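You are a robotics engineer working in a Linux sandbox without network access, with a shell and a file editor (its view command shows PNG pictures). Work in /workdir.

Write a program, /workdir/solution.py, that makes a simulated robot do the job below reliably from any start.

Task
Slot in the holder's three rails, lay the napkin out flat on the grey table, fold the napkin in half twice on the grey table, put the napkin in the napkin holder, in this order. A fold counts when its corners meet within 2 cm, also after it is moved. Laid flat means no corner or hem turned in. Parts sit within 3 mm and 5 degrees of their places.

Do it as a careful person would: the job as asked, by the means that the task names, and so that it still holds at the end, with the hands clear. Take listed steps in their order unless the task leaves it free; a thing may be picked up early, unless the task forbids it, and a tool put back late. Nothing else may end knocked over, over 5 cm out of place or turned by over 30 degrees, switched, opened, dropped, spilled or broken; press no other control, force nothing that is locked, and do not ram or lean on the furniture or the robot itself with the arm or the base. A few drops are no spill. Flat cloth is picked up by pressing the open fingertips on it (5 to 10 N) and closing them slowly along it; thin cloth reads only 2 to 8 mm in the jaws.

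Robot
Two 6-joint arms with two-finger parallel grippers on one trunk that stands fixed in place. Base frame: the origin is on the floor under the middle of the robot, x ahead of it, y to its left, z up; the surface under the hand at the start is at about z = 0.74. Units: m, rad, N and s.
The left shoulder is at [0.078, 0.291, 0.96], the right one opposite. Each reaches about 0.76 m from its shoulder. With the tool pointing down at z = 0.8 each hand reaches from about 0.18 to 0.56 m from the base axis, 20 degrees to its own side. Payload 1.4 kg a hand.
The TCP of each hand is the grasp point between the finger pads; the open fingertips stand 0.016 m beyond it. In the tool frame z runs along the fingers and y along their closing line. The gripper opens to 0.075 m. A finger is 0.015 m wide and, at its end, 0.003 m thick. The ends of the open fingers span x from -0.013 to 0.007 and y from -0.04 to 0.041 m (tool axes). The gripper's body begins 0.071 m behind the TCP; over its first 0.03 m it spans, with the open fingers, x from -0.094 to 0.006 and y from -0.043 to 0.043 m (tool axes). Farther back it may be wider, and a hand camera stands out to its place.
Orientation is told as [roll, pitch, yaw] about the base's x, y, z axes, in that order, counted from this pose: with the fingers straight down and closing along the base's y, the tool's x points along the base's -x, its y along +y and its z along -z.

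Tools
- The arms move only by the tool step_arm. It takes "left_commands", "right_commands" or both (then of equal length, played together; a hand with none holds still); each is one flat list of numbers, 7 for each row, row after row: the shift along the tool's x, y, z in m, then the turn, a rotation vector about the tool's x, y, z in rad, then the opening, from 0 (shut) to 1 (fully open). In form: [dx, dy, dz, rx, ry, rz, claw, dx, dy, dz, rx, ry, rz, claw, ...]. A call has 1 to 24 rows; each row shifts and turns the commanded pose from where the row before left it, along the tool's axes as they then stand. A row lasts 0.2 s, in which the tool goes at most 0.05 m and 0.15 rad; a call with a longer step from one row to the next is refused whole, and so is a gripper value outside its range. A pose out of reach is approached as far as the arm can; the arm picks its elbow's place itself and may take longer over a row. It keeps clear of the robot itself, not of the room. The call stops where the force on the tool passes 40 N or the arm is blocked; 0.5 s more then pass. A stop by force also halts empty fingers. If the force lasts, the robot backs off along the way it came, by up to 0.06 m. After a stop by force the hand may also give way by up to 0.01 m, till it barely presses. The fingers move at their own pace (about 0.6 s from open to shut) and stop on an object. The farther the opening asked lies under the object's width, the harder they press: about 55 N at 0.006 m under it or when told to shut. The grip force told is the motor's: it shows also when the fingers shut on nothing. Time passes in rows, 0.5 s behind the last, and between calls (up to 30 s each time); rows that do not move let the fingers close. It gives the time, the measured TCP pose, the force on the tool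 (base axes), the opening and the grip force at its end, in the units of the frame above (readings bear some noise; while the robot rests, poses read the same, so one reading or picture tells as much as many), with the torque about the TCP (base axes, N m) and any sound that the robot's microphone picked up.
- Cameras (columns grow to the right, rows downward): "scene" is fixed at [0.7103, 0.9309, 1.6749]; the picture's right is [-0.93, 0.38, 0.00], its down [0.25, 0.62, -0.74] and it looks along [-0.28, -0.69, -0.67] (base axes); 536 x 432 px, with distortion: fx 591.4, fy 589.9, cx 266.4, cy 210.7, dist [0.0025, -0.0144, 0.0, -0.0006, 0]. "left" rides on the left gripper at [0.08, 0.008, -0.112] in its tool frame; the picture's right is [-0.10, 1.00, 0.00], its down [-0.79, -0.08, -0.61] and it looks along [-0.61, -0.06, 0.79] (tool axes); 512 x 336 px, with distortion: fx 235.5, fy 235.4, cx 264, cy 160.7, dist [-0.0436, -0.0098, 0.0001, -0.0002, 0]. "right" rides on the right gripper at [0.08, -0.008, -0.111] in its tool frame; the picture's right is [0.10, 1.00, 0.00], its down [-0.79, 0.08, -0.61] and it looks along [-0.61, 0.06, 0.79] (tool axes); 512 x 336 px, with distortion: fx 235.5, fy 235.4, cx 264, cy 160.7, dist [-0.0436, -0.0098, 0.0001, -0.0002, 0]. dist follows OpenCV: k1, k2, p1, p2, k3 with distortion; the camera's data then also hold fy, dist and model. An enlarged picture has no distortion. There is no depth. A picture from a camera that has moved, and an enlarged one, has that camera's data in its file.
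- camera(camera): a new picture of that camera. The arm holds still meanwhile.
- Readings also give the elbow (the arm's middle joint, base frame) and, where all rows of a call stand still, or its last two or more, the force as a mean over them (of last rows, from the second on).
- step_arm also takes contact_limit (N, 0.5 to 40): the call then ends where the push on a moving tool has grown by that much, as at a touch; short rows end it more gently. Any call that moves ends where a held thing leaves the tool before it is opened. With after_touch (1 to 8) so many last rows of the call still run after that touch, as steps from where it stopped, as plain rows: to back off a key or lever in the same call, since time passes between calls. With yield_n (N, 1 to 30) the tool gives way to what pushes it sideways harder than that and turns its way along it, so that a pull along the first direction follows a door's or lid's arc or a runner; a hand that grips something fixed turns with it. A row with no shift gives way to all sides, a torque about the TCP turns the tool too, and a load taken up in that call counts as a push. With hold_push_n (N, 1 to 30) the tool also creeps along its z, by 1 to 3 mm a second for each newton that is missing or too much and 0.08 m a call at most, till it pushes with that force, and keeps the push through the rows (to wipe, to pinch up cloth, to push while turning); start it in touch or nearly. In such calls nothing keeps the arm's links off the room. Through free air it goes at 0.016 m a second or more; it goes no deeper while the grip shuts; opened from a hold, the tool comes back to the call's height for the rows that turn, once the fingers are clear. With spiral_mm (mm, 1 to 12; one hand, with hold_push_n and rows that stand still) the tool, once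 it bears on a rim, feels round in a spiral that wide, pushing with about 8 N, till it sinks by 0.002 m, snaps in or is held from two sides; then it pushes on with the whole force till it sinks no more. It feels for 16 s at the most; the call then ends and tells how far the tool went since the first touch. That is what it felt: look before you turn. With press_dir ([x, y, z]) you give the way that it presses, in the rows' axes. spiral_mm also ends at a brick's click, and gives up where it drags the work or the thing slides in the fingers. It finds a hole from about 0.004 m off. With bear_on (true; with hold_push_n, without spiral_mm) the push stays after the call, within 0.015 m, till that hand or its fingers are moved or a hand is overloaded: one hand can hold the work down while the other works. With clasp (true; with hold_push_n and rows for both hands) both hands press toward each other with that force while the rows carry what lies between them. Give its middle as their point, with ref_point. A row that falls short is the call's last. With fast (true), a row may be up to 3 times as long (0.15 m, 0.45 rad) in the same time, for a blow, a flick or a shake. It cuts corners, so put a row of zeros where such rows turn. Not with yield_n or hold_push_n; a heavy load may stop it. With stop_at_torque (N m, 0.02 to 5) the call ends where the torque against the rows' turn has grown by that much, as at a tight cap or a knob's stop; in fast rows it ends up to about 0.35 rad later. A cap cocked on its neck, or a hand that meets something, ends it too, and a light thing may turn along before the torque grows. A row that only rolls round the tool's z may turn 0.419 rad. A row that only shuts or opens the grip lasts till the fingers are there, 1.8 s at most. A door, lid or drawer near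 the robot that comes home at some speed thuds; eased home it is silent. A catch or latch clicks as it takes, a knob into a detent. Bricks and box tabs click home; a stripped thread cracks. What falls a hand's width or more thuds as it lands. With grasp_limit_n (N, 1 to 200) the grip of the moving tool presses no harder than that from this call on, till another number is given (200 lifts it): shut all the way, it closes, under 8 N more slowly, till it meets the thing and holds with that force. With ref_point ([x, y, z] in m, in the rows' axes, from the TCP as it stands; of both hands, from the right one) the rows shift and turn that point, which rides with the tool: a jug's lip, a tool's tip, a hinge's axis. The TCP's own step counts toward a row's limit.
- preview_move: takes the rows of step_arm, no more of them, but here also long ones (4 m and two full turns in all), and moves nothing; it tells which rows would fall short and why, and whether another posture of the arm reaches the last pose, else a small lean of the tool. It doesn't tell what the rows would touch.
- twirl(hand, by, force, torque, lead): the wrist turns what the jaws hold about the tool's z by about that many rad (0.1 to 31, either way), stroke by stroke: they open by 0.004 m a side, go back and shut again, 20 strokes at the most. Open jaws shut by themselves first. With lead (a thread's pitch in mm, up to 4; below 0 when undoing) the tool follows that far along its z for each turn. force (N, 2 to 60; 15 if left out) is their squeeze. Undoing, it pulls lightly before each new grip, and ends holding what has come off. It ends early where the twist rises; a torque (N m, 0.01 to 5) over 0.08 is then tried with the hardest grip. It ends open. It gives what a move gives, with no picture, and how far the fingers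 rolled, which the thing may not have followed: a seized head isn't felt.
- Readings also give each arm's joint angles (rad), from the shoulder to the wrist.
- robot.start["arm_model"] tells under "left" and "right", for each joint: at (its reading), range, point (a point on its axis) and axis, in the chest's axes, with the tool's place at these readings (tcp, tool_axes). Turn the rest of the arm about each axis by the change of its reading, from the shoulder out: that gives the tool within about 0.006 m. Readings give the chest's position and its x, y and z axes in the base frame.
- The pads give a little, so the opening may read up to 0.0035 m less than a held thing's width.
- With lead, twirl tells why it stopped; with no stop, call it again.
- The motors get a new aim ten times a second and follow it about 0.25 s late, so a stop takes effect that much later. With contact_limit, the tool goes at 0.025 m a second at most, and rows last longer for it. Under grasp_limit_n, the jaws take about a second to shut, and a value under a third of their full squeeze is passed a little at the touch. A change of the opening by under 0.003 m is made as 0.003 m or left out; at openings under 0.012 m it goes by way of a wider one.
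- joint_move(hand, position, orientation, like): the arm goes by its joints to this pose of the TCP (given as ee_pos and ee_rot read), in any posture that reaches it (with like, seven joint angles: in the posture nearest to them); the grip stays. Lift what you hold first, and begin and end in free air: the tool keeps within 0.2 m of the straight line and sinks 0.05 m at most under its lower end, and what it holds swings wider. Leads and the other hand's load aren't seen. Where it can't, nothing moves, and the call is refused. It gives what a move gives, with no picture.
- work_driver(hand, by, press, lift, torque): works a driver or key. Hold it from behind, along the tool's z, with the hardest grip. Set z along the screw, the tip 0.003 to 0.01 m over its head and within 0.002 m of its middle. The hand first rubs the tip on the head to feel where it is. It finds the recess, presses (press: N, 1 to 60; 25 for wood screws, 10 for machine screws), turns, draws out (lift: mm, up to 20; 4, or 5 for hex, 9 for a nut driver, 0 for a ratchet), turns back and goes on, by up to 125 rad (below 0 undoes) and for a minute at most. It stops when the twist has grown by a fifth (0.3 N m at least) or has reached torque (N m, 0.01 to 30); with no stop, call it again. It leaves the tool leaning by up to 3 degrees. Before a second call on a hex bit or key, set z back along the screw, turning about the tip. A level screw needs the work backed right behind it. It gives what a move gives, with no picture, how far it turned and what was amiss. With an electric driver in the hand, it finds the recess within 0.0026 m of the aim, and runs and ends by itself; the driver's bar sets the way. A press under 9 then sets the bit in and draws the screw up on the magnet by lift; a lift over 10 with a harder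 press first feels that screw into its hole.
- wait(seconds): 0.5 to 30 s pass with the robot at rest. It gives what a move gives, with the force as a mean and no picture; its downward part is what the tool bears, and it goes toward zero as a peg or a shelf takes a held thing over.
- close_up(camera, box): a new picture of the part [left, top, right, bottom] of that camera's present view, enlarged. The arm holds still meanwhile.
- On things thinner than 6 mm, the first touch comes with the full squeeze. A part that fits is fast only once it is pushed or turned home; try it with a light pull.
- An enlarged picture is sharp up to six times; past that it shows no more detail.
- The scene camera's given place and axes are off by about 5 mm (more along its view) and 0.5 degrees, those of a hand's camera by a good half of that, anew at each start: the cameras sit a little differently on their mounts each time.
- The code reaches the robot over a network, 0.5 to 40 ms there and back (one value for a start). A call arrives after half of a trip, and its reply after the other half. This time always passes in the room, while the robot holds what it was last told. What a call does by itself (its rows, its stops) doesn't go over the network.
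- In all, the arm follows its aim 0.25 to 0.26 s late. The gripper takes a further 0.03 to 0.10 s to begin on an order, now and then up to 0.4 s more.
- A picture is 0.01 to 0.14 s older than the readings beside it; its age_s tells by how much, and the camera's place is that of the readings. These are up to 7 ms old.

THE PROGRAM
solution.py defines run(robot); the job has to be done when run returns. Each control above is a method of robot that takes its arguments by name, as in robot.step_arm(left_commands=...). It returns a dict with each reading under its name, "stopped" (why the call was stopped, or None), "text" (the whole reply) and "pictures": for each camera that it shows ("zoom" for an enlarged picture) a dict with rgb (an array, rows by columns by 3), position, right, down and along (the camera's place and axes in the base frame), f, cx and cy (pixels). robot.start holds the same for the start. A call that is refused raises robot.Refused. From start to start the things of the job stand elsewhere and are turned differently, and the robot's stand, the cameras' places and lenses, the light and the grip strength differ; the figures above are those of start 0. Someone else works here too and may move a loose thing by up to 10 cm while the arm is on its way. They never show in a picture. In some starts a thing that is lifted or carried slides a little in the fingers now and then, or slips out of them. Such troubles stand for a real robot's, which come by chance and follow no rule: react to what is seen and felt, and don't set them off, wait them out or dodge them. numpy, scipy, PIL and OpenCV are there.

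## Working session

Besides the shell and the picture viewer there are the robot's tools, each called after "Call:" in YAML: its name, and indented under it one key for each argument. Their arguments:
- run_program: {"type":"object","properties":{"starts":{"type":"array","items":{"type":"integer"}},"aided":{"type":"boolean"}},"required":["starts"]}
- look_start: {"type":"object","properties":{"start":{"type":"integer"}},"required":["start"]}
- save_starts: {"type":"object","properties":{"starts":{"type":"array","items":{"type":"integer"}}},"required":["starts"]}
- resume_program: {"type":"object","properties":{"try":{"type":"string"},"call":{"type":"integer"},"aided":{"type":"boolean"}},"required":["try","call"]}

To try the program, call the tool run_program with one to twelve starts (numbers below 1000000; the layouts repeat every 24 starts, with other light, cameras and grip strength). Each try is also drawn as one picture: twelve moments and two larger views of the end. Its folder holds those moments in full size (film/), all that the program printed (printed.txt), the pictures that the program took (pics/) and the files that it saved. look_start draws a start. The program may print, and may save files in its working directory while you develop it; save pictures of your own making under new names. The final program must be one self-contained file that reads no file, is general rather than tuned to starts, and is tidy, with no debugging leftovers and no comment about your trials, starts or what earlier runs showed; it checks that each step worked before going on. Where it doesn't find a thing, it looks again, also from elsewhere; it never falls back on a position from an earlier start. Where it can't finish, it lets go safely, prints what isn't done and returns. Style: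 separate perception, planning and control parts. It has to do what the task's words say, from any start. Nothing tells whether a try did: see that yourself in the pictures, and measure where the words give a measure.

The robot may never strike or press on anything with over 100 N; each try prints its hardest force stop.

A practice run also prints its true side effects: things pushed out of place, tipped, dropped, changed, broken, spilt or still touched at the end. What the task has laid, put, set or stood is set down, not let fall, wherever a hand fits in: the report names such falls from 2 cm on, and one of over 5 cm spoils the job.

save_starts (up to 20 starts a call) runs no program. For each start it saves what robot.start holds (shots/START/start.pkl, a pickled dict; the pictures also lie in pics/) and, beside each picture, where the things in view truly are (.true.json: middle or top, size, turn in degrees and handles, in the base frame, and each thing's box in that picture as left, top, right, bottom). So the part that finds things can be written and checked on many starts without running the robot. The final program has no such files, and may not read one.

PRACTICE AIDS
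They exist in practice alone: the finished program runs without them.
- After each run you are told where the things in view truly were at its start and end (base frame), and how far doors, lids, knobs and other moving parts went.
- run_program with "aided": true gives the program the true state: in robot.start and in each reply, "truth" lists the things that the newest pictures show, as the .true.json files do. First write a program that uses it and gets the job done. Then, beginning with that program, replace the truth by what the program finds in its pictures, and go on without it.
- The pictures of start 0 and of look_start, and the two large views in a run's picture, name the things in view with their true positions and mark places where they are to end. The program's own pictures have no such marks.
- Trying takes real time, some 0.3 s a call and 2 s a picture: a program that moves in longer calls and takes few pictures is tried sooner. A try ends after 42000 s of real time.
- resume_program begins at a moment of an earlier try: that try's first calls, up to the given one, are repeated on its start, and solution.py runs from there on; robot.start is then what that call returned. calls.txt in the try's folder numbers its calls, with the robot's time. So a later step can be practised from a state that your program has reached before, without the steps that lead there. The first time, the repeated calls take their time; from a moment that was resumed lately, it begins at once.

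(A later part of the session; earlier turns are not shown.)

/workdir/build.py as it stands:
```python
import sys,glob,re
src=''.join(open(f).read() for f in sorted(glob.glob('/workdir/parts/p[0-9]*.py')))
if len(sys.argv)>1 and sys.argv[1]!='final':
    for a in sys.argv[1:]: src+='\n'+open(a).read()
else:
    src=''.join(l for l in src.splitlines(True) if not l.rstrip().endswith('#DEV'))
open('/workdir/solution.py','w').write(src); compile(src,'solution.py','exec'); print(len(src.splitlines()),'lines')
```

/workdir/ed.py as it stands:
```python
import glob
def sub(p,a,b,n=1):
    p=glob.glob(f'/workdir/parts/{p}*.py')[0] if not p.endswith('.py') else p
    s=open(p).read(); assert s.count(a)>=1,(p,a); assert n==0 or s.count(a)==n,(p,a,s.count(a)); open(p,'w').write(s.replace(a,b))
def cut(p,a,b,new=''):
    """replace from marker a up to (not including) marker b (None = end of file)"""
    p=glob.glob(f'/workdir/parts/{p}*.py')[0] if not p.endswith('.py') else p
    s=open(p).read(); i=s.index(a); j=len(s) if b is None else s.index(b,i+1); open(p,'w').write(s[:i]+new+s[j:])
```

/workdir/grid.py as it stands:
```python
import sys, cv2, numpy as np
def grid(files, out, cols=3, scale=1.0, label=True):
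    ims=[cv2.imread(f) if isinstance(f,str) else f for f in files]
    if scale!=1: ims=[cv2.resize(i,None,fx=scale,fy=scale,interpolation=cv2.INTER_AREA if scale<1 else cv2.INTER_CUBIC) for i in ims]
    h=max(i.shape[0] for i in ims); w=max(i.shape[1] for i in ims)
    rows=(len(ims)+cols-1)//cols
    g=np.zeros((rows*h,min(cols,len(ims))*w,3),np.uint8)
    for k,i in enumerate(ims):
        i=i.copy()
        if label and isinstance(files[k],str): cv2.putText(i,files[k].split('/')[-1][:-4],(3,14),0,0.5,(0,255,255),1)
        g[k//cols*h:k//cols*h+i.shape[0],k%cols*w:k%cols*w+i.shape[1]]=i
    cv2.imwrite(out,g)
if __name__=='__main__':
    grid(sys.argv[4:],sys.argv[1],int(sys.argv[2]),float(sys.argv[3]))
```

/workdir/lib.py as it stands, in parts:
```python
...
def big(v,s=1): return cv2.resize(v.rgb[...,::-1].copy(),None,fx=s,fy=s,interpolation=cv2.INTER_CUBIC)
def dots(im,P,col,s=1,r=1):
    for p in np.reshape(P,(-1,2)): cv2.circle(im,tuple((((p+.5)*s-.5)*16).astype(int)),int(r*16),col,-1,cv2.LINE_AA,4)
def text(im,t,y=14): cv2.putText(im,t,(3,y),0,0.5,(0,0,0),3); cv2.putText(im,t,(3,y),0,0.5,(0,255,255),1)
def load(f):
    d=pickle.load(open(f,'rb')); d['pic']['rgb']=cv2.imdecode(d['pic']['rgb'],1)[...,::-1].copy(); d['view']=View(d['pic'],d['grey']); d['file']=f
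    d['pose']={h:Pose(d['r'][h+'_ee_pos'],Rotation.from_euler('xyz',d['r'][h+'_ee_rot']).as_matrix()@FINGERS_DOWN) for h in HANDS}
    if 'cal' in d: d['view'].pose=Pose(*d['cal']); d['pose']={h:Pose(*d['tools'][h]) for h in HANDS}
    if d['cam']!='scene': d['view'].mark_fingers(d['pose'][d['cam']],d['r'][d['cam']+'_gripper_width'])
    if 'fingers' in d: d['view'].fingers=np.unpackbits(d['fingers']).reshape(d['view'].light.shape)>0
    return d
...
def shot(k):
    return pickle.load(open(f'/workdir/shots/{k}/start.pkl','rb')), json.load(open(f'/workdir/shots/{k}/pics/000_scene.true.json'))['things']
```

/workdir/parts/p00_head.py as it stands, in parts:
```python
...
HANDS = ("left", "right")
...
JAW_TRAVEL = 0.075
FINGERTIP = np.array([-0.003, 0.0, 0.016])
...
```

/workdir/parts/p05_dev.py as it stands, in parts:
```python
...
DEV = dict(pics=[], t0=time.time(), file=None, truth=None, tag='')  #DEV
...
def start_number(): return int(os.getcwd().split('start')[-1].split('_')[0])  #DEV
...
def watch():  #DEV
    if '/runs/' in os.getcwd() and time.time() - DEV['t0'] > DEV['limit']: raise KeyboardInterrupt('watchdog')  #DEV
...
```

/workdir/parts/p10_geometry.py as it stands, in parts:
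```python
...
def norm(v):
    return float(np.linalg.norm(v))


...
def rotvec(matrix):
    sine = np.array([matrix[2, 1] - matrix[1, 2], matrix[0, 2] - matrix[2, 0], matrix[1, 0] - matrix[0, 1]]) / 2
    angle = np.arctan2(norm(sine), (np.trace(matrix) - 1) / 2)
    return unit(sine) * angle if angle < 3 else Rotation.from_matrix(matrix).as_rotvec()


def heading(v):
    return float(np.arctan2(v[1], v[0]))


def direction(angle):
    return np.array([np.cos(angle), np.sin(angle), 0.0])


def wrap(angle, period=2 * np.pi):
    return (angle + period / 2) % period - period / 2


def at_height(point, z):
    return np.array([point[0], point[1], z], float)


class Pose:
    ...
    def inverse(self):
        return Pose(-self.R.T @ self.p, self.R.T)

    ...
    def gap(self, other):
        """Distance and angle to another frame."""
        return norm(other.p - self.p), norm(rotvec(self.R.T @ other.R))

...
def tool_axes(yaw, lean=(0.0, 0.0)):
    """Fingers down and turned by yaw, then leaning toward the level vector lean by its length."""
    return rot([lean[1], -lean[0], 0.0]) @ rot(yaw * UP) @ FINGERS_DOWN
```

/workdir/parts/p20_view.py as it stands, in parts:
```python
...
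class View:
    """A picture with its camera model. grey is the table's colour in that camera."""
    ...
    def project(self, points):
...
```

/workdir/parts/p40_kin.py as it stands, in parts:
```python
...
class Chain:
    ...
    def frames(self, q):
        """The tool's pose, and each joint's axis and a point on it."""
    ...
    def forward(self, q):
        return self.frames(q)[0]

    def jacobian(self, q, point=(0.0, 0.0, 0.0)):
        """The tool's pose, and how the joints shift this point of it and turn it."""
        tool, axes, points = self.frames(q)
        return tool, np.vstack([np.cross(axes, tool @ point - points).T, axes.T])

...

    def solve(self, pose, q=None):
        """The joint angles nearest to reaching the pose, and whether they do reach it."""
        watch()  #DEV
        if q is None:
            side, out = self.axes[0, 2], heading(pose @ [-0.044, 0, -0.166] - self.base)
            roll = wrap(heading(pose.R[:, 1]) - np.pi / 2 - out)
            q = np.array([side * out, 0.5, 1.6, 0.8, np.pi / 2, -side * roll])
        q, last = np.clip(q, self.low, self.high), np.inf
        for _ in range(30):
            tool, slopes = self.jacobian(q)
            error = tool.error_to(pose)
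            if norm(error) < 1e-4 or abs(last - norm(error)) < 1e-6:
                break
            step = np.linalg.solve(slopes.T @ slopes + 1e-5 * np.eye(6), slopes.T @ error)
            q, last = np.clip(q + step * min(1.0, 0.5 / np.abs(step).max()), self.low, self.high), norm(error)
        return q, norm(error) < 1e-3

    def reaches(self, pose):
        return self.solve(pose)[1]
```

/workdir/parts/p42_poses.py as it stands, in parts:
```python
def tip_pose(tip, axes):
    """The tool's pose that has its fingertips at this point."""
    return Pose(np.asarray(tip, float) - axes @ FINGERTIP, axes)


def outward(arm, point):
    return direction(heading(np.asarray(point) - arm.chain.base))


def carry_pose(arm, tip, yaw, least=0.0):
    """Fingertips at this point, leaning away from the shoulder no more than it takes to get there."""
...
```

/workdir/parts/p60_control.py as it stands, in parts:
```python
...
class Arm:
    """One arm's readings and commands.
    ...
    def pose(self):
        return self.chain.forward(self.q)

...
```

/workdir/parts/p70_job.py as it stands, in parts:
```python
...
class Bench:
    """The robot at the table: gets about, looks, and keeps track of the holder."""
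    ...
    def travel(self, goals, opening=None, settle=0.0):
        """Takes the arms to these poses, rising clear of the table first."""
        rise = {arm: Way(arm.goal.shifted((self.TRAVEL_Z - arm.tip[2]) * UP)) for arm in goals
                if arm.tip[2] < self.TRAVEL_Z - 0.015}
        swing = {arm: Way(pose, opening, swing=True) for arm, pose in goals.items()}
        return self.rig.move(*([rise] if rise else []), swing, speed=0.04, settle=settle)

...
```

```bash
cd /workdir; grep -E "TEST|TEXT|SHORT|UNR" runs/013_start41/log.txt | cut -c1-200; grep "t=" runs/013_start41/log.txt | grep " l " | sed -n 8,26p | cut -c1-200
```

```text
    TEXT stops so far: 2
    TEXT stops so far: 2
    TEXT stops so far: 2
    TEXT stops so far: 2
    TEXT stops so far: 2
    TEXT stops so far: 2
TEST 0.04 8 0.007 [0.0, 0.0018] [0.0, 0.0018] [11.6, 10.8] None
    TEXT stops so far: 2
    TEXT stops so far: 2
    TEXT stops so far: 2
    TEXT stops so far: 2
    TEXT stops so far: 2
    TEXT stops so far: 2
TEST 0.052 4 0.007 [0.0018, 0.0018] [0.0018, 0.0018] [8.0, 7.9] None
    TEXT stops so far: 2
    TEXT stops so far: 2
    TEXT stops so far: 2
    TEXT stops so far: 2
    TEXT stops so far: 2
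    TEXT stopped in row 8 (left hand): the held thing left the tool; the commanded pose is now the measured one
    TEXT stops so far: 2
TEST 0.03 8 0.0035 [0.0039, 0.0034] [0.0, 0.0018] [1.7, 2.8] stopped in row 8 (left hand): the held thing left the tool; the commanded pose is now the measured one
    TEXT stops so far: 2
    TEXT stops so far: 2
    TEXT stops so far: 2
    TEXT stops so far: 2
    TEXT stops so far: 2
    TEXT stops so far: 2
TEST 0.022 4 0.0035 [0.0, 0.0] [0.0, 0.0] [7.8, 10.0] None
    TEXT stops so far: 2
    TEXT stops so far: 2
    TEXT stops so far: 2
    TEXT stops so far: 2
    TEXT stops so far: 2
    TEXT stops so far: 2
TEST 0.022 8 0.0035 [0.0, 0.0] [0.0, 0.0] [11.7, 14.0] None
    TEXT stops so far: 2
    TEXT stops so far: 2
    TEXT stops so far: 2
    TEXT stops so far: 2
    TEXT stops so far: 2
    TEXT stops so far: 2
TEST 0.052 4 0.0035 [0.0018, 0.0018] [0.0018, 0.0018] [7.8, 8.3] None
    TEXT stops so far: 2
    TEXT stops so far: 2
    TEXT stops so far: 2
    TEXT stops so far: 2
    TEXT stops so far: 2
    TEXT stopped in row 10 (left hand): the held thing left the tool; the commanded pose is now the measured one
    TEXT stops so far: 2
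TEST 0.04 8 0.0035 [0.007, 0.0062] [0.0018, 0.0018] [2.4, 2.1] stopped in row 10 (left hand): the held thing left the tool; the commanded pose is now the measured one
    TEXT stops so far: 2
    TEXT stops so far: 2
    TEXT stops so far: 2
    TEXT stops so far: 2
    TEXT stops so far: 2
    TEXT stops so far: 2
TEST 0.022 4 0.0035 [0.0018, 0.0018] [0.0018, 0.0018] [8.0, 10.2] None
    TEXT stops so far: 2
    TEXT stops so far: 2
    TEXT stops so far: 2
    TEXT stops so far: 2
    TEXT stops so far: 2
    TEXT stops so far: 2
TEST 0.03 8 0.0035 [0.0021, 0.0018] [0.0021, 0.0018] [13.3, 13.6] None
    TEXT stops so far: 2
    TEXT stops so far: 2
    TEXT stops so far: 2
    TEXT stops so far: 2
    TEXT stops so far: 2
    TEXT stops so far: 2
TEST 0.03 4 0.0035 [0.0, 0.0018] [0.0, 0.0018] [9.9, 10.2] None
    TEXT stops so far: 2
    TEXT stops so far: 2
    TEXT stops so far: 2
    TEXT stops so far: 2
    TEXT stops so far: 2
    TEXT stops so far: 2
TEST 0.022 4 0.007 [0.0, 0.0013] [0.0, 0.0013] [9.5, 10.7] None
    TEXT stops so far: 2
    TEXT stops so far: 2
    TEXT stops so far: 2
    TEXT stops so far: 2
    TEXT stops so far: 2
    TEXT stops so far: 2
TEST 0.052 8 0.007 [0.0, 0.0021] [0.0, 0.0021] [13.3, 14.1] None
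    TEXT stops so far: 2
    TEXT stops so far: 2
    TEXT stops so far: 2
    TEXT stops so far: 2
    t=143.4 real=414 l n=3 tip=[435.2  52.  767.1] miss=[-4.6  2.5 -2.1] rot=[ 0.8  0.8 -0.3] lag=[-7. 24. -8. 24. 20. 16.] F=[-6.1, 2.9, 0.3] w=0.0504 gf=0.1 
    t=144.8 real=420 l n=4 tip=[434.5  52.2 742.7] miss=[ -4.    2.3 -12.7] rot=[ 0.6  0.4 -0.5] lag=[ -7.  36.  38. -44.  20.  12.] F=[0.1, 1.0, 5.9] w=0.0504 gf=0.1 
    t=145.5 real=425 l n=1 tip=[435.   51.6 743.1] miss=[-0.5  0.6 -0.4] rot=[ 0.1  0.1 -0.1] lag=[-10.  36.  24. -28.  16.  17.] F=[-3.8, 2.5, 6.2] w=0.0504 gf=0.1 
    t=154.5 real=499 l n=11 tip=[435.3  52.1 743.1] miss=[-0.8  0.1 -0.4] rot=[ 0.1  0.1 -0.6] lag=[ -8.  40.  26. -32.  16.  10.] F=[-3.7, 2.4, 8.0] w=0.0018 gf=56.2 
    t=155.6 real=508 l n=3 tip=[436.6  50.9 750.6] miss=[-2.1  1.3  4. ] rot=[ 0.1 -0.1 -0.6] lag=[ -8. -45.   6.  12.  18.  10.] F=[0.5, -0.1, -3.8] w=0.0018 gf=55.9 
    t=156.9 real=516 l n=4 tip=[438.8  49.9 772.1] miss=[-4.3  2.3  2.6] rot=[ 0.5  0.6 -0.6] lag=[ -8. -37.  -1.  25.  16.  10.] F=[0.2, -0.4, -1.3] w=0.0621 gf=0.0 
    t=158.1 real=518 l n=3 tip=[393.6  39.9 761.7] miss=[1.3 5.5 3.3] rot=[ 0.4  0.  -0. ] lag=[  1. -36.  19.  -6.  21.   9.] F=[6.1, -4.9, -1.3] w=0.0299 gf=0.1 
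    t=159.4 real=523 l n=4 tip=[397.5  36.7 743.2] miss=[ -2.6   8.7 -13.2] rot=[ 1.1  0.9 -0.2] lag=[  1.  44.  31. -31.  21.   5.] F=[-1.7, 1.6, 7.1] w=0.0299 gf=0.1 
    t=160.5 real=532 l n=3 tip=[396.2  36.6 742.5] miss=[1.3 0.1 0.7] rot=[-0.1 -0.2  0.1] lag=[  8.  53.  31. -45.  15.  17.] F=[0.1, 1.4, 9.3] w=0.0299 gf=0.0 
    t=163.2 real=554 l n=12 tip=[396.2  36.3 743.5] miss=[ 1.3  0.4 -0.3] rot=[-0.2 -0.3 -0.3] lag=[  8.  54.  41. -56.  15.  11.] F=[0.4, 0.5, 1.7] w=0.0039 gf=0.2 stopped in row 8 (left hand): the h
    t=164.3 real=563 l n=3 tip=[394.3  36.4 751.6] miss=[ 1.4 -1.1  3.4] rot=[-0.2 -0.2  0. ] lag=[  0. -32. -19.  18.  -0.   0.] F=[0.5, -0.3, -3.8] w=0.0 gf=34.0 
    t=165.4 real=570 l n=3 tip=[395.7  35.4 771.7] miss=[-0.1 -0.1  3.4] rot=[-0.  -0.   0.1] lag=[  0. -33. -16.  22.   0.   2.] F=[-0.1, 0.0, -2.1] w=0.04 gf=0.0 
    t=167.1 real=573 l n=3 tip=[355.8  50.5 761.7] miss=[1.  1.1 3.3] rot=[-0.1  0.3  0.3] lag=[  4. -30.   6.  -1.  11.  17.] F=[5.5, -3.5, -2.9] w=0.0213 gf=0.2 
    t=168.4 real=580 l n=4 tip=[356.   50.3 742.8] miss=[  0.8   1.3 -12.8] rot=[0.  0.4 0.1] lag=[  4.  52.  14. -42.  10.  15.] F=[-2.8, 2.4, 9.4] w=0.0213 gf=0.1 
    t=169.1 real=586 l n=1 tip=[356.   50.3 742.8] miss=[0. 0. 0.] rot=[0. 0. 0.] lag=[ 10.  34.  21. -29.  16.  18.] F=[0.8, 0.5, 8.0] w=0.0213 gf=0.0 
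    t=174.4 real=626 l n=10 tip=[355.3  50.2 742.8] miss=[ 0.7  0.1 -0. ] rot=[-0.7  0.4 -0.1] lag=[  3.  37.  23. -34.   2.  10.] F=[0.3, -0.1, 7.8] w=0.0 gf=43.2 
    t=175.5 real=633 l n=3 tip=[355.7  50.4 753.2] miss=[ 0.2 -0.1  1.6] rot=[-0.5  0.5 -0.2] lag=[  5. -28. -17.  20.   3.  10.] F=[0.1, 0.1, -3.3] w=0.0 gf=43.2 
    t=176.7 real=639 l n=3 tip=[357.7  49.8 770.6] miss=[-1.7  0.5  4.1] rot=[-0.5  0.5 -0.2] lag=[  7. -38. -11.  24.   3.  11.] F=[0.6, 0.6, -1.7] w=0.032 gf=0.1 
    t=177.8 real=642 l n=3 tip=[404.   48.2 763.5] miss=[-3.  -0.6  1.4] rot=[-0.   0.5 -0.6] lag=[ -7.  17. -12.  22. -14. -24.] F=[-6.9, 4.5, 1.0] w=0.0231 gf=0.1 
```

```bash
cd /workdir; for k in 24 30 31 41 44; do echo -n "$k: "; grep -E "stretch|NAPKIN hang" runs/012_start$k/log.txt | sed 's/  stretch //; s/ reached /:/; s/ 0\.00[0-9]* 0\.0[0-9]*$//; s/NAPKIN hang.*/|/' | tr '\n' ' '; echo; done; grep -h -A3 "preview" runs/00[1-6]*/log.txt runs/00[1-6]*/printed.txt 2>/dev/null | head -20 | cut -c1-300; grep -n preview parts/dev.py *.py | head -5; python3 -c "
from lib import *
s,T=shot(0); print(s['arm_model']['left'])"
```

```text
24: 0.208:0.208 0.233:0.230 0.258:0.252 0.283:0.273 0.308:0.287 | 0.270:0.260 0.295:0.269 | 0.295:0.279 | 
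30:     TEXT left hand out of reach, approached as far as the arm can: row 18 (row 18: the arm is stretched; short by 0.011 m and 0.017 rad) 0.183:0.203 0.208:0.234 0.233:0.246 0.258:0.251 0.283:0.257 | 0.232:0.234 0.257:0.258 0.282:0.276 0.307:0.297 0.332:0.306 | 0.261:0.260 0.286:0.283 0.311:0.292 | 
31: 0.192:0.191 0.217:0.217 0.242:0.242 0.267:0.268 0.292:0.292 0.317:0.313 0.342:0.341 0.367:0.358 0.392:0.382 0.417:0.404 | 0.255:0.213 | 
41: 0.201:0.209 0.226:0.228 0.251:0.257 0.276:0.281 0.301:0.299 0.326:0.304 | 0.295:0.294 0.320:0.303 | 
44: 0.203:0.202 0.228:0.225 0.253:0.233 | 0.277:0.264 | 
{'at': [0.47211, 0.14678, 0.0, 1.6722, 1.32244, 1.56207, 0.46373], 'range': [[-2.58309, 3.01942], [-1.53589, 2.05949], [0.0, 0.0], [0.03491, 3.05433], [-1.53589, 1.53589], [0.03491, 3.10669], [-2.05949, 2.05949]], 'point': [[0.06, 0.3, -0.0409], [0.0778, 0.2909, 0.0], [0.0778, 0.2909, 0.0], [0.1122, 0.2733, 0.2612], [0.3368, 0.1586, 0.2591], [0.372, 0.1407, 0.1851], [0.3367, 0.1584, 0.1498]], 'axis': [[0.0, 0.0, -1.0], [0.4548, 0.8906, 0.0], [0.0, 0.0, 0.0], [0.4548, 0.8906, 0.0], [0.4548, 0.8906, 0.0], [0.8906, -0.4548, 0.0002], [0.0038, 0.0079, 1.0]], 'slides': [False, False, False, False, False, False, False], 'tcp': [0.2922, 0.1577, 0.019], 'tool_axes': [[-1.0, 0.0084, 0.0038], [0.0084, 0.9999, -0.0079], [-0.0038, -0.0079, -1.0]]}
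```

```bash
cd /workdir; python3 - <<'E'
from ed import *
cut('p40','    def solve(self','    def reaches','''    def solve(self, pose, q=None):
        """The joint angles for a pose, and whether they reach it. If not, the fingertips' place comes before the axes."""
        watch()  #DEV
        tip = pose @ FINGERTIP
        if q is None:
            side, out = self.axes[0, 2], heading(pose @ [-0.044, 0, -0.166] - self.base)
            roll = wrap(heading(pose.R[:, 1]) - np.pi / 2 - out)
            q = np.array([side * out, 0.5, 1.6, 0.8, np.pi / 2, -side * roll])
        q = np.clip(q, self.low, self.high)
        for count in range(40):
            tool, slopes = self.jacobian(q, FINGERTIP)
            error = np.r_[tip - tool @ FINGERTIP, rotvec(pose.R @ tool.R.T)]
            if norm(error) < 1e-4:
                break
            weights = np.r_[[1.0] * 3, [0.1 if count < 4 else 0.02] * 3]
            slopes, pull, free = slopes * weights[:, None], error * weights, np.ones(6, bool)
            for _ in range(3):
                step = np.linalg.solve((slopes * free).T @ (slopes * free) + 2e-5 * np.eye(6), (slopes * free).T @ pull)
                stuck = (q <= self.low) & (step < 0) | (q >= self.high) & (step > 0)
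                if not stuck.any():
                    break
                free &= ~stuck
            step *= min(1.0, 0.4 / max(np.abs(step).max(), 1e-9)) * (1.0 if count < 12 else 0.4)
            q = np.clip(q + step, self.low, self.high)
            if count > 4 and norm(step) < 2e-4:
                break
        return q, norm(error[:3]) < 1e-3 and norm(error[3:]) < 4e-3

    def nearest(self, pose):
        """The reachable pose that is nearest to this one."""
        return self.forward(self.solve(pose)[0])

''')
E
cat > t1.py <<'E'
from lib import *
s,T=shot(0); L=Arm('left',s); ch=L.chain
t=time.time()
for z in (.75,.9,1.0,1.09,1.2):
    row=''
    for r in np.arange(.25,.81,.05):
        tip=at_height(ch.base+r*direction(-.55),z); P=tip_pose(tip,tool_axes(0)); q,ok=ch.solve(P); N=ch.forward(q)
        row+=' %3.0f/%-3.0f%s'%(norm(N@FINGERTIP-tip)*1000,np.degrees(N.gap(P)[1]),'*' if ok else ' ')
    print(z,row)
print(time.time()-t)
E
python3 t1.py
cat > exp.py <<'E'
def run(robot):
    DEV['limit']=600
    b=Bench(robot); rig=b.rig; rng=np.random.default_rng(start_number()); out=[]
    b.travel({a:carry_pose(a,[.4,.25*a.side,.9],0) for a in b.arms})
    def rows(arm,qs):
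        r=[]; last=arm.aim_q
        for q in qs:
            st=arm.told.forward(last).inverse()@arm.told.forward(q); r+=[*st.p,*rotvec(st.R),op/JAW_TRAVEL]; last=q
        return [float(v) for v in r]
    for k in range(420):
        op=rng.choice([0,.045,.075]); body=k%4==0; Q={}
        mid=np.array([rng.uniform(.3,.52),rng.uniform(-.2,.1),rng.choice([.75,.75,.85,1.0])]); ac=direction(np.pi/2+rng.uniform(-1.5,1.5))
        for a in ([b.arms[k//4%2]] if body else b.arms):
            if body: far=np.array([.36,rng.uniform(-.25,.25),rng.choice([.75,.75,.9,1.08])]); near=far-[.28,0,0]
            else: far=mid+a.side*ac*.17; near=mid+a.side*ac*.0
            ax=tool_axes(heading(outward(a,far))+rng.uniform(-1.9,1.9),rng.uniform(0,.5)*direction(heading(outward(a,far))+rng.uniform(-1,1)))
            q=a.chain.solve(tip_pose(far,ax))[0]; qs=[a.aim_q+(q-a.aim_q)*p for p in (.25,.5,.75,1)]
            for p in np.linspace(0,1,21)[1:]: q=a.chain.solve(tip_pose(far+p*(near-far),ax),q)[0]; qs.append(q)
            Q[a]=qs
        try: t=robot.preview_move(**{a.name+'_commands':rows(a,qs) for a,qs in Q.items()})['text']
        except robot.Refused as e: t='REF '+str(e)
        out.append((op,{a.name:np.array(qs) for a,qs in Q.items()},{a.name:a.q for a in b.arms},t))
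        if k%20==0: pickle.dump(out,open('prev.pkl','wb'))
    pickle.dump(out,open('prev.pkl','wb')); pickle.dump(robot.start,open('start.pkl','wb'))
E
python3 build.py exp.py
```

```text
0.75    0/0  *   0/0  *   0/0  *   0/0  *   0/0  *   0/1      0/12     1/23     1/35     2/48     4/65    36/84  
0.9    0/0  *   0/0  *   0/0  *   0/0  *   0/1      5/21     1/20     1/30     1/41     2/52     3/66    15/85  
1.0    0/0  *   0/0      0/4      0/8      0/13     4/25     1/30     1/40     1/49     2/60     3/73    15/91  
1.09    1/20     0/19     0/20     1/23     1/27     7/48     1/42     1/51     2/60     2/70     4/83    22/100 
1.2    1/43     1/41     1/41     1/43     6/53    12/90     2/60     2/67     2/76     3/86     8/102   45/112 
0.22295522689819336
1285 lines
```

Call:
run_program:
  starts: [2,3]

```text
start 2: the program ran to its end; ended at 42 s after 421 calls; force stops 0; side effects: none; picture: runs/014_start2/film.png
truly, at the start (base frame, m): rhinestone rail middle [0.293, 0.263, 0.752], turned -86.0 degrees; rhinestone rail middle [0.34, 0.225, 0.752], turned -86.0 degrees; rhinestone rail middle [0.379, 0.228, 0.752], turned -91.0 degrees; napkin middle [0.462, -0.142, 0.756], its own corners [[0.494, -0.1, 0.741], [0.538, -0.131, 0.757], [0.489, -0.286, 0.741], [0.357, -0.078, 0.741]], 32% lying open; grey table top [0.595, -0.07, 0.74], turned -90.0 degrees; napkin holder top [0.54, 0.205, 0.748], turned -90.0 degrees; little drawer middle [0.344, 0.455, 0.755], turned -90.0 degrees; little drawer middle [0.344, 0.58, 0.755], turned -90.0 degrees; little drawer middle [0.499, 0.415, 0.755], turned -90.0 degrees; chest top middle [0.505, 0.558, 0.755], turned -90.0 degrees; chest base middle [0.495, 0.73, 0.812], turned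 -90.0 degrees; pearl cap middle [0.305, 0.83, 0.753], turned -90.0 degrees; pearl cap middle [0.355, 0.83, 0.753], turned -90.0 degrees; napkin holder middle [0.54, 0.205, 0.766], turned -90.0 degrees
truly, at the end (base frame, m): rhinestone rail middle [0.293, 0.263, 0.752], turned -86.0 degrees; rhinestone rail middle [0.34, 0.225, 0.752], turned -86.0 degrees; rhinestone rail middle [0.379, 0.228, 0.752], turned -91.0 degrees; napkin middle [0.462, -0.142, 0.756], its own corners [[0.494, -0.1, 0.741], [0.538, -0.131, 0.757], [0.489, -0.286, 0.741], [0.357, -0.078, 0.741]], 32% lying open; grey table top [0.595, -0.07, 0.74], turned -90.0 degrees; napkin holder top [0.54, 0.205, 0.748], turned -90.0 degrees; napkin holder middle [0.54, 0.205, 0.766], turned -90.0 degrees; little drawer middle [0.499, 0.415, 0.755], turned -90.0 degrees; little drawer middle [0.344, 0.455, 0.755], turned -90.0 degrees; red tape gun middle [0.449, -0.576, 0.769], turned 10.0 degrees; chest top middle [0.505, 0.558, 0.755], turned -90.0 degrees; little drawer middle [0.344, 0.58, 0.755], turned -90.0 degrees

start 3: the program ran to its end; ended at 30 s after 421 calls; force stops 0; side effects: none; picture: runs/014_start3/film.png
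truly, at the start (base frame, m): rhinestone rail middle [0.255, 0.262, 0.752], turned -94.0 degrees; rhinestone rail middle [0.207, 0.322, 0.752], turned 90.0 degrees; rhinestone rail middle [0.297, 0.345, 0.752], turned 89.0 degrees; napkin middle [0.425, -0.049, 0.754], its own corners [[0.468, -0.017, 0.741], [0.518, -0.084, 0.741], [0.451, -0.183, 0.741], [0.314, 0.034, 0.741]], 36% lying open; grey table top [0.545, 0.03, 0.74], turned -90.0 degrees; napkin holder top [0.49, 0.305, 0.748], turned -90.0 degrees; napkin holder middle [0.49, 0.305, 0.766], turned -90.0 degrees; little drawer middle [0.449, 0.515, 0.755], turned -90.0 degrees; little drawer middle [0.294, 0.555, 0.755], turned -90.0 degrees; little drawer middle [0.294, 0.68, 0.755], turned -90.0 degrees; chest top middle [0.455, 0.658, 0.755], turned -90.0 degrees
truly, at the end (base frame, m): rhinestone rail middle [0.255, 0.262, 0.752], turned -94.0 degrees; rhinestone rail middle [0.207, 0.322, 0.752], turned 90.0 degrees; rhinestone rail middle [0.297, 0.345, 0.752], turned 89.0 degrees; napkin middle [0.425, -0.049, 0.754], its own corners [[0.468, -0.017, 0.741], [0.518, -0.084, 0.741], [0.451, -0.183, 0.741], [0.314, 0.034, 0.741]], 36% lying open; grey table top [0.545, 0.03, 0.74], turned -90.0 degrees; napkin holder top [0.49, 0.305, 0.748], turned -90.0 degrees; napkin holder middle [0.49, 0.305, 0.766], turned -90.0 degrees; red tape gun middle [0.399, -0.476, 0.769], turned 10.0 degrees; little drawer middle [0.449, 0.515, 0.755], turned -90.0 degrees; little drawer middle [0.294, 0.555, 0.755], turned -90.0 degrees; brown carton left wall middle [0.395, -0.665, 0.748], turned to 2.0 degrees (shut 90.0, open 0.0); chest top middle [0.455, 0.658, 0.755], turned -90.0 degrees; brown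 carton left bottom flap middle [0.308, -0.665, 0.748], turned to 0.0 degrees (shut 90.0, open 0.0); brown carton left top flap middle [0.483, -0.665, 0.748], turned to 0.0 degrees (shut 90.0, open 0.0)
truly, parts that move: brown carton left wall turns from 90 (shut) to 0 (open) degrees: 2 at the start, 2 to 2 on the way, 2 at the end; brown carton left top flap turns from 90 (shut) to 0 (open) degrees: 0 at the start, 0 to 0 on the way, 0 at the end; brown carton left bottom flap turns from 90 (shut) to 0 (open) degrees: 0 at the start, 0 to 0 on the way, 0 at the end
```

```bash
cd /workdir; python3 - <<'E'
import pickle,re,collections
D=pickle.load(open('runs/014_start2/prev.pkl','rb'))
for d in D[:4]: print(d[3][:700]); print('--')
c=collections.Counter(re.sub(r'[\d.]+','#',m) for d in D for m in re.findall(r'row \d+: ([^;)]*)',d[3])[:1]); print(c)
E
```

```text
every row is in reach
--
every row is in reach
--
left hand would fall short: row 15, 16, 17 (row 15: the arm would meet the other arm; short by 0.009 m and 0.0 rad; another posture of the arm reaches the last pose)
right hand would fall short: row 16, 17 (row 16: the arm would meet the other arm; short by 0.008 m and 0.0 rad; another posture of the arm reaches the last pose)
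--
left hand would fall short: row 4, 5, 6, 7, 8, 9, 22, 23, 24 (row 4: the arm would meet the robot's body; short by 0.004 m and 0.0 rad; another posture of the arm reaches the last pose)
right hand would fall short: row 23, 24 (row 23: the arm would meet the other arm; short by 0.009 m and 0.0 rad; another posture of the arm reaches the last pose)
--
Counter({'the arm would meet the other arm': 169, "the arm would meet the robot's body": 97, 'joint # at its end (# is at the shoulder': 1})
```

```bash
cd /workdir; cat > an13.py <<'E'
from lib import *
import re
from scipy.optimize import least_squares
S=[]
for k in (2,3):
    st=pickle.load(open(f'runs/014_start{k}/start.pkl','rb')); A={h:Arm(h,st) for h in HANDS}
    for op,Q,q0,t in pickle.load(open(f'runs/014_start{k}/prev.pkl','rb')):
        m=[(int(b),c,a) for a,b,c in re.findall(r'(\w+) hand would fall short: .*?\(row (\d+): ([^;)]*)',t)]
        row,why,who=min(m) if m else (25,'','')
        if row<6 or t.startswith('REF'): continue
        def fr(i): return {h:A[h].told.frames(Q[h][i] if h in Q else q0[h]) for h in HANDS}
        S.append(dict(why=why,who=who,op=op,two=len(Q)==2,hit=fr(row-1) if row<25 else None,ok=fr(row-2),Q=list(Q)))
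pickle.dump([{**s,**{k:{h:((v[0].p,v[0].R),v[1],v[2]) for h,v in s[k].items()} for k in ('hit','ok') if s[k]}} for s in S],open('coll.pkl','wb'))
print(len(S))
for s in [s for s in S if 'body' in s['why']][:400:5]:
    T,_,J=s['hit'][s['who']]; print(s['who'][0],'tip',(T@FINGERTIP).round(2),'cam',(T@[.08,0,-.112]).round(2),'J3',J[2].round(2),'J4',J[3].round(2),'J6',J[5].round(2))
E
python3 an13.py
```

```text
678
l tip [ 0.18 -0.1   0.75] cam [ 0.1  -0.11  0.88] J3 [0.14 0.1  1.14] J4 [ 0.22 -0.09  1.01] J6 [ 0.22 -0.09  0.9 ]
l tip [ 0.21 -0.15  0.75] cam [ 0.14 -0.15  0.89] J3 [0.14 0.13 1.16] J4 [ 0.22 -0.02  0.97] J6 [ 0.23 -0.06  0.87]
r tip [ 0.12 -0.14  0.9 ] cam [ 0.06 -0.13  1.04] J3 [-0.1  -0.42  1.1 ] J4 [ 0.1  -0.27  1.12] J6 [ 0.13 -0.24  1.02]
l tip [0.21 0.15 0.75] cam [0.13 0.21 0.87] J3 [0.12 0.24 1.22] J4 [0.23 0.14 1.01] J6 [0.23 0.14 0.9 ]
l tip [0.19 0.19 0.9 ] cam [0.13 0.14 1.03] J3 [-0.13  0.39  1.08] J4 [0.09 0.28 1.12] J6 [0.14 0.26 1.02]
r tip [ 0.19 -0.13  0.75] cam [ 0.11 -0.17  0.87] J3 [ 0.12 -0.22  1.21] J4 [ 0.22 -0.11  1.01] J6 [ 0.22 -0.11  0.9 ]
r tip [ 0.29 -0.15  0.75] cam [ 0.17 -0.12  0.84] J3 [ 0.14 -0.24  1.21] J4 [ 0.26 -0.14  1.01] J6 [ 0.28 -0.14  0.9 ]
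r tip [0.25 0.06 0.75] cam [ 0.28 -0.01  0.88] J3 [ 0.14 -0.1   1.14] J4 [0.22 0.1  1.01] J6 [0.23 0.1  0.9 ]
l tip [ 0.25 -0.02  0.75] cam [0.29 0.08 0.86] J3 [0.14 0.16 1.18] J4 [ 0.22 -0.    1.01] J6 [ 0.23 -0.02  0.9 ]
r tip [ 0.26 -0.06  0.75] cam [ 0.32 -0.13  0.88] J3 [ 0.14 -0.18  1.2 ] J4 [ 0.23 -0.05  1.01] J6 [ 0.23 -0.04  0.9 ]
l tip [0.26 0.02 0.75] cam [0.32 0.11 0.86] J3 [0.13 0.19 1.2 ] J4 [0.21 0.06 1.  ] J6 [0.22 0.04 0.9 ]
r tip [ 0.26 -0.09  0.75] cam [ 0.3  -0.18  0.87] J3 [ 0.12 -0.21  1.21] J4 [ 0.21 -0.1   1.  ] J6 [ 0.22 -0.08  0.9 ]
r tip [0.26 0.06 0.75] cam [0.17 0.03 0.87] J3 [ 0.16 -0.16  1.17] J4 [ 0.27 -0.01  1.  ] J6 [0.29 0.02 0.89]
r tip [0.25 0.01 0.75] cam [ 0.28 -0.08  0.87] J3 [ 0.13 -0.15  1.18] J4 [0.21 0.01 1.01] J6 [0.22 0.02 0.9 ]
l tip [ 0.26 -0.08  0.75] cam [ 0.31 -0.01  0.88] J3 [0.14 0.1  1.14] J4 [ 0.21 -0.1   1.  ] J6 [ 0.22 -0.1   0.89]
l tip [0.22 0.11 0.75] cam [0.16 0.19 0.87] J3 [0.13 0.22 1.21] J4 [0.22 0.1  1.01] J6 [0.23 0.09 0.9 ]
l tip [ 0.16 -0.04  0.75] cam [ 0.09 -0.01  0.88] J3 [0.13 0.15 1.18] J4 [ 0.21 -0.01  1.  ] J6 [ 0.21 -0.02  0.89]
r tip [0.21 0.17 0.75] cam [0.13 0.16 0.88] J3 [ 0.14 -0.12  1.15] J4 [0.22 0.05 0.98] J6 [0.23 0.09 0.88]
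r tip [ 0.16 -0.22  0.9 ] cam [ 0.15 -0.33  1.01] J3 [-0.05 -0.4   1.16] J4 [ 0.13 -0.23  1.16] J6 [ 0.15 -0.21  1.05]
```

View /workdir/start0/pics/000_scene.png

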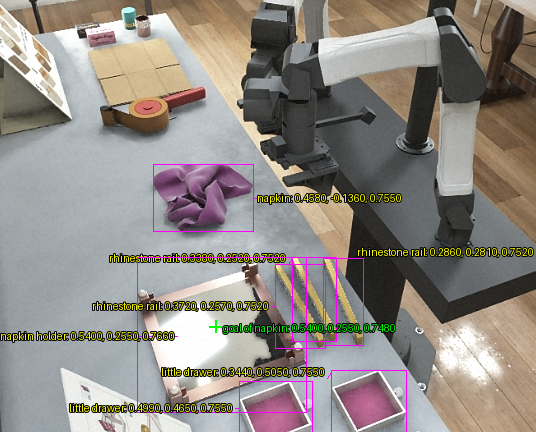

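```bash
cd /workdir; cat > an14.py <<'E'
import pickle,numpy as np
from scipy.optimize import least_squares
np.set_printoptions(precision=3,suppress=True,linewidth=170)
S=pickle.load(open('coll.pkl','rb'))
def pack(L,key,h): return (np.array([s[key][h(s)][0][0] for s in L]),np.array([s[key][h(s)][0][1] for s in L]),np.array([s[key][h(s)][2] for s in L]),np.array([s['op'] for s in L]))
def balls(P,v):
    p,R,J,op=P; C=[];r=[]
    for (a,b,ts,rad) in ((1,2,np.linspace(.2,1,6),v[0]),(2,3,np.linspace(.15,.85,6),v[1]),(3,4,[0,1],v[2])):
        for t in ts: C.append(J[:,a]+t*(J[:,b]-J[:,a])); r.append(rad)
    T=[([v[3],0,v[4]],v[5]),([v[6],0,v[7]],v[8]),([v[9],v[10],v[11]],v[12]),([v[9],-v[10],v[11]],v[12]),([v[13],0,v[14]],v[15]),([v[16],0,v[17]],v[18])]
    for c,rad in T: C.append(p+R@np.array(c)); r.append(rad)
    for sg in (-1,1):
        for x,z,rad in ((-.003,.006,v[19]),(v[20],-.035,v[21])): C.append(p+np.einsum('nij,nj->ni',R,np.c_[x+0*op,sg*(op/2+.004),z+0*op])); r.append(rad)
    return np.stack(C,1),np.array(r)
def arms(P1,P2,v):
    (A,r),(B,_)=balls(P1,v),balls(P2,v); return (np.linalg.norm(A[:,:,None]-B[:,None],axis=-1)-r[:,None]-r[None]).min((1,2))
def body(P,v):
    A,r=balls(P,v); A,r=A[:,6:],r[6:]
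    d=np.hypot(np.maximum(A[...,0]-v[22],0),np.maximum(np.abs(A[...,2]-v[23])-v[24],0)); return (d-r).min(1)
HA=[s for s in S if 'other' in s['why']]; OA=[s for s in S if s['two']]; HB=[s for s in S if 'body' in s['why'] and s['hit'][s['who']][0][0][2]<.85]; OB=[s for s in S if not s['two']]
l=lambda s:'left'; r_=lambda s:'right'
ha=pack(HA,'hit',l),pack(HA,'hit',r_); oa=pack(OA,'ok',l),pack(OA,'ok',r_); hb=pack(HB,'hit',lambda s:s['who']); ob=pack(OB,'ok',lambda s:s['Q'][0])
v0=np.array([.045,.04,.05, -.044,-.165,.045, -.044,-.11,.045, -.044,.025,-.08,.03, .08,-.115,.03, .03,-.115,.02, .012,-.01,.02, .16,.875,.015])
def res(v): return np.r_[3*np.maximum(arms(*ha,v),0),np.minimum(arms(*oa,v),0),3*np.maximum(body(hb,v),0),np.minimum(body(ob,v),0),(v-v0)*.15]
v=least_squares(res,v0,loss='soft_l1',f_scale=.01).x; print(v)
for n,x in (('hit arms',arms(*ha,v)),('ok arms',arms(*oa,v)),('hit body',body(hb,v)),('ok body',body(ob,v))): print(n,len(x),np.percentile(x,[0,2,10,50,90,98,100])*1000)
HB2=[s for s in S if 'body' in s['why'] and s['hit'][s['who']][0][0][2]>=.85]; x=body(pack(HB2,'hit',lambda s:s['who']),v)
for s,d in zip(HB2,x): print(round(d,3),s['who'][0],s['hit'][s['who']][0][0],s['hit'][s['who']][2][[2,3,5]].ravel()) if d>.01 else 0
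E
python3 an14.py | head -40
```

```text
[ 0.096  0.013  0.005 -0.14  -0.167  0.026 -0.01  -0.122  0.011 -0.075  0.062 -0.125  0.021  0.095 -0.157  0.018  0.016 -0.168  0.017  0.     0.003  0.006  0.148  0.895
  0.015]
hit arms 273 [-91.321 -40.847 -22.64   -4.179   9.603  18.601  38.43 ]
ok arms 510 [-48.853 -30.309 -20.528  -4.564  11.963  26.087  50.793]
hit body 75 [-25.875 -25.875 -18.813 -11.727   1.21    9.623  14.333]
ok body 168 [-25.875 -15.462  -6.718  -0.005 172.78  181.383 216.573]
0.023 r [ 0.172 -0.185  0.915] [ 0.035 -0.354  1.212  0.138 -0.132  1.149  0.151 -0.133  1.041]
0.034 l [0.185 0.188 0.915] [-0.132  0.392  1.085  0.094  0.284  1.119  0.139  0.261  1.022]
0.164 r [ 0.075 -0.036  1.093] [ 0.058 -0.29   1.224  0.018 -0.063  1.326  0.026 -0.033  1.223]
0.035 r [ 0.2   -0.211  0.914] [-0.043 -0.372  1.18   0.163 -0.228  1.155  0.193 -0.207  1.052]
0.168 r [ 0.094 -0.023  1.094] [ 0.059 -0.285  1.224  0.048 -0.057  1.33   0.051 -0.026  1.226]
0.011 r [ 0.187 -0.193  0.914] [-0.03  -0.373  1.186  0.165 -0.216  1.157  0.189 -0.193  1.052]
0.023 l [0.174 0.246 0.915] [-0.043  0.423  1.153  0.119  0.23   1.151  0.14   0.213  1.045]
0.17 r [0.08  0.075 1.095] [ 0.048 -0.203  1.212  0.02   0.023  1.322  0.023  0.058  1.219]
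```

```bash
cd /workdir; cat >> an14.py <<'E'
print('prior')
for n,x in (('hit arms',arms(*ha,v0)),('ok arms',arms(*oa,v0)),('hit body',body(hb,v0)),('ok body',body(ob,v0))): print(n,len(x),np.percentile(x,[0,2,10,50,90,98,100])*1000)
best=None; rng=np.random.default_rng(0)
def res(v): return np.r_[2*np.maximum(arms(*ha,v),0),np.minimum(arms(*oa,v),0),2*np.maximum(body(hb,v),0),np.minimum(body(ob,v),0),(v-v0)*.5]
for k in range(4):
    r=least_squares(res,v0+rng.normal(0,.008,len(v0)),loss='soft_l1',f_scale=.005,max_nfev=40)
    print(r.cost,r.x)
    if best is None or r.cost<best.cost: best=r
v=best.x
for n,x in (('hit arms',arms(*ha,v)),('ok arms',arms(*oa,v)),('hit body',body(hb,v)),('ok body',body(ob,v))): print(n,len(x),np.percentile(x,[0,2,10,50,90,98,100])*1000)
(A,r),(B,_)=balls(ha[0],v),balls(ha[1],v); D=np.linalg.norm(A[:,:,None]-B[:,None],axis=-1)-r[:,None]-r[None]
import collections; print(collections.Counter(tuple(sorted(np.unravel_index(d.argmin(),d.shape))) for d in D).most_common(12))
E
python3 an14.py | sed -n '/prior/,$p' | sed 's/np.int64//g'
```

```text
prior
hit arms 273 [-90.092 -56.316 -43.724 -14.572   2.812  22.697  61.546]
ok arms 510 [-92.2   -85.248 -77.322 -31.417  11.889  21.752  67.559]
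hit body 75 [-30.932 -30.    -30.    -12.32   17.371  26.565  29.126]
ok body 168 [-30.    -30.    -13.5     7.95  180.721 189.324 212.97 ]
0.01935395710659316 [ 0.109  0.013  0.01  -0.089 -0.196  0.014 -0.014 -0.166  0.013 -0.093  0.079 -0.162  0.02   0.103 -0.194  0.019  0.034 -0.196  0.009  0.001 -0.004  0.005  0.129  0.926
  0.015]
0.018071874827960698 [ 0.079  0.     0.01  -0.044 -0.161  0.006 -0.174 -0.158  0.026 -0.081  0.062 -0.119  0.018  0.094 -0.156  0.019  0.015 -0.131  0.013  0.001 -0.013  0.005  0.147  0.891
  0.012]
0.034863742020887746 [ 0.093  0.008  0.012 -0.149 -0.17   0.04  -0.072 -0.116  0.015 -0.087  0.105 -0.081 -0.037  0.062 -0.154  0.02   0.034 -0.152  0.009  0.001 -0.     0.007  0.167  0.885
  0.032]
0.019632940142273944 [ 0.089  0.017 -0.002 -0.123 -0.152  0.025 -0.014 -0.157  0.013 -0.072  0.07  -0.116  0.02   0.102 -0.141  0.017  0.03  -0.123  0.011  0.001 -0.005  0.005  0.144  0.876
  0.015]
hit arms 273 [-79.612 -35.992 -17.96   -0.67   13.201  20.273  43.5  ]
ok arms 510 [-45.959 -24.399 -14.744  -1.302  13.595  29.031  52.511]
hit body 75 [-25.84  -23.633 -16.744  -9.192   1.506  13.105  18.029]
ok body 168 [-25.84  -14.395  -4.392   5.135 179.486 187.092 221.505]
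[(((16), (17)), 23), (((17), (19)), 20), (((14), (15)), 18), (((14), (18)), 18), (((16), (19)), 17), (((12), (15)), 13), (((16), (16)), 12), (((13), (15)), 11), (((16), (18)), 11), (((5), (15)), 10), (((15), (15)), 9), (((15), (18)), 9)]
```

```bash
cd /workdir; cat > t1.py <<'E'
from lib import *
ims=[]
for k in (0,2,3,7,10,13):
    s,T=shot(k); v=View(s['pictures']['scene']); im=big(v,1.5); im=np.clip(255*(im/255.)**.6,0,255).astype(np.uint8)
    for z,col in ((.893,(0,255,0)),(.853,(0,255,255))):
        dots(im,v.project(np.linspace([.15,-.4,z],[.15,.4,z],41)),col,1.5,1)
        for y in (-.4,.4): dots(im,v.project(np.linspace([-.15,y,z],[.15,y,z],16)),col,1.5,1)
    for h in HANDS:
        a=Arm(h,s); T_,_,J=a.chain.frames(a.q)
        dots(im,v.project(J),(0,0,255),1.5,2); dots(im,v.project(T_@np.array([[.08,0,-.112],[-.094,0,-.085],[-.044,.043,-.085],[-.044,-.043,-.085],[0,0,.016]])),(255,128,0),1.5,2)
    text(im,str(k)); ims.append(im)
grid(ims,'view/a.png',3)
E
python3 t1.py
```

```text
(no output)
```

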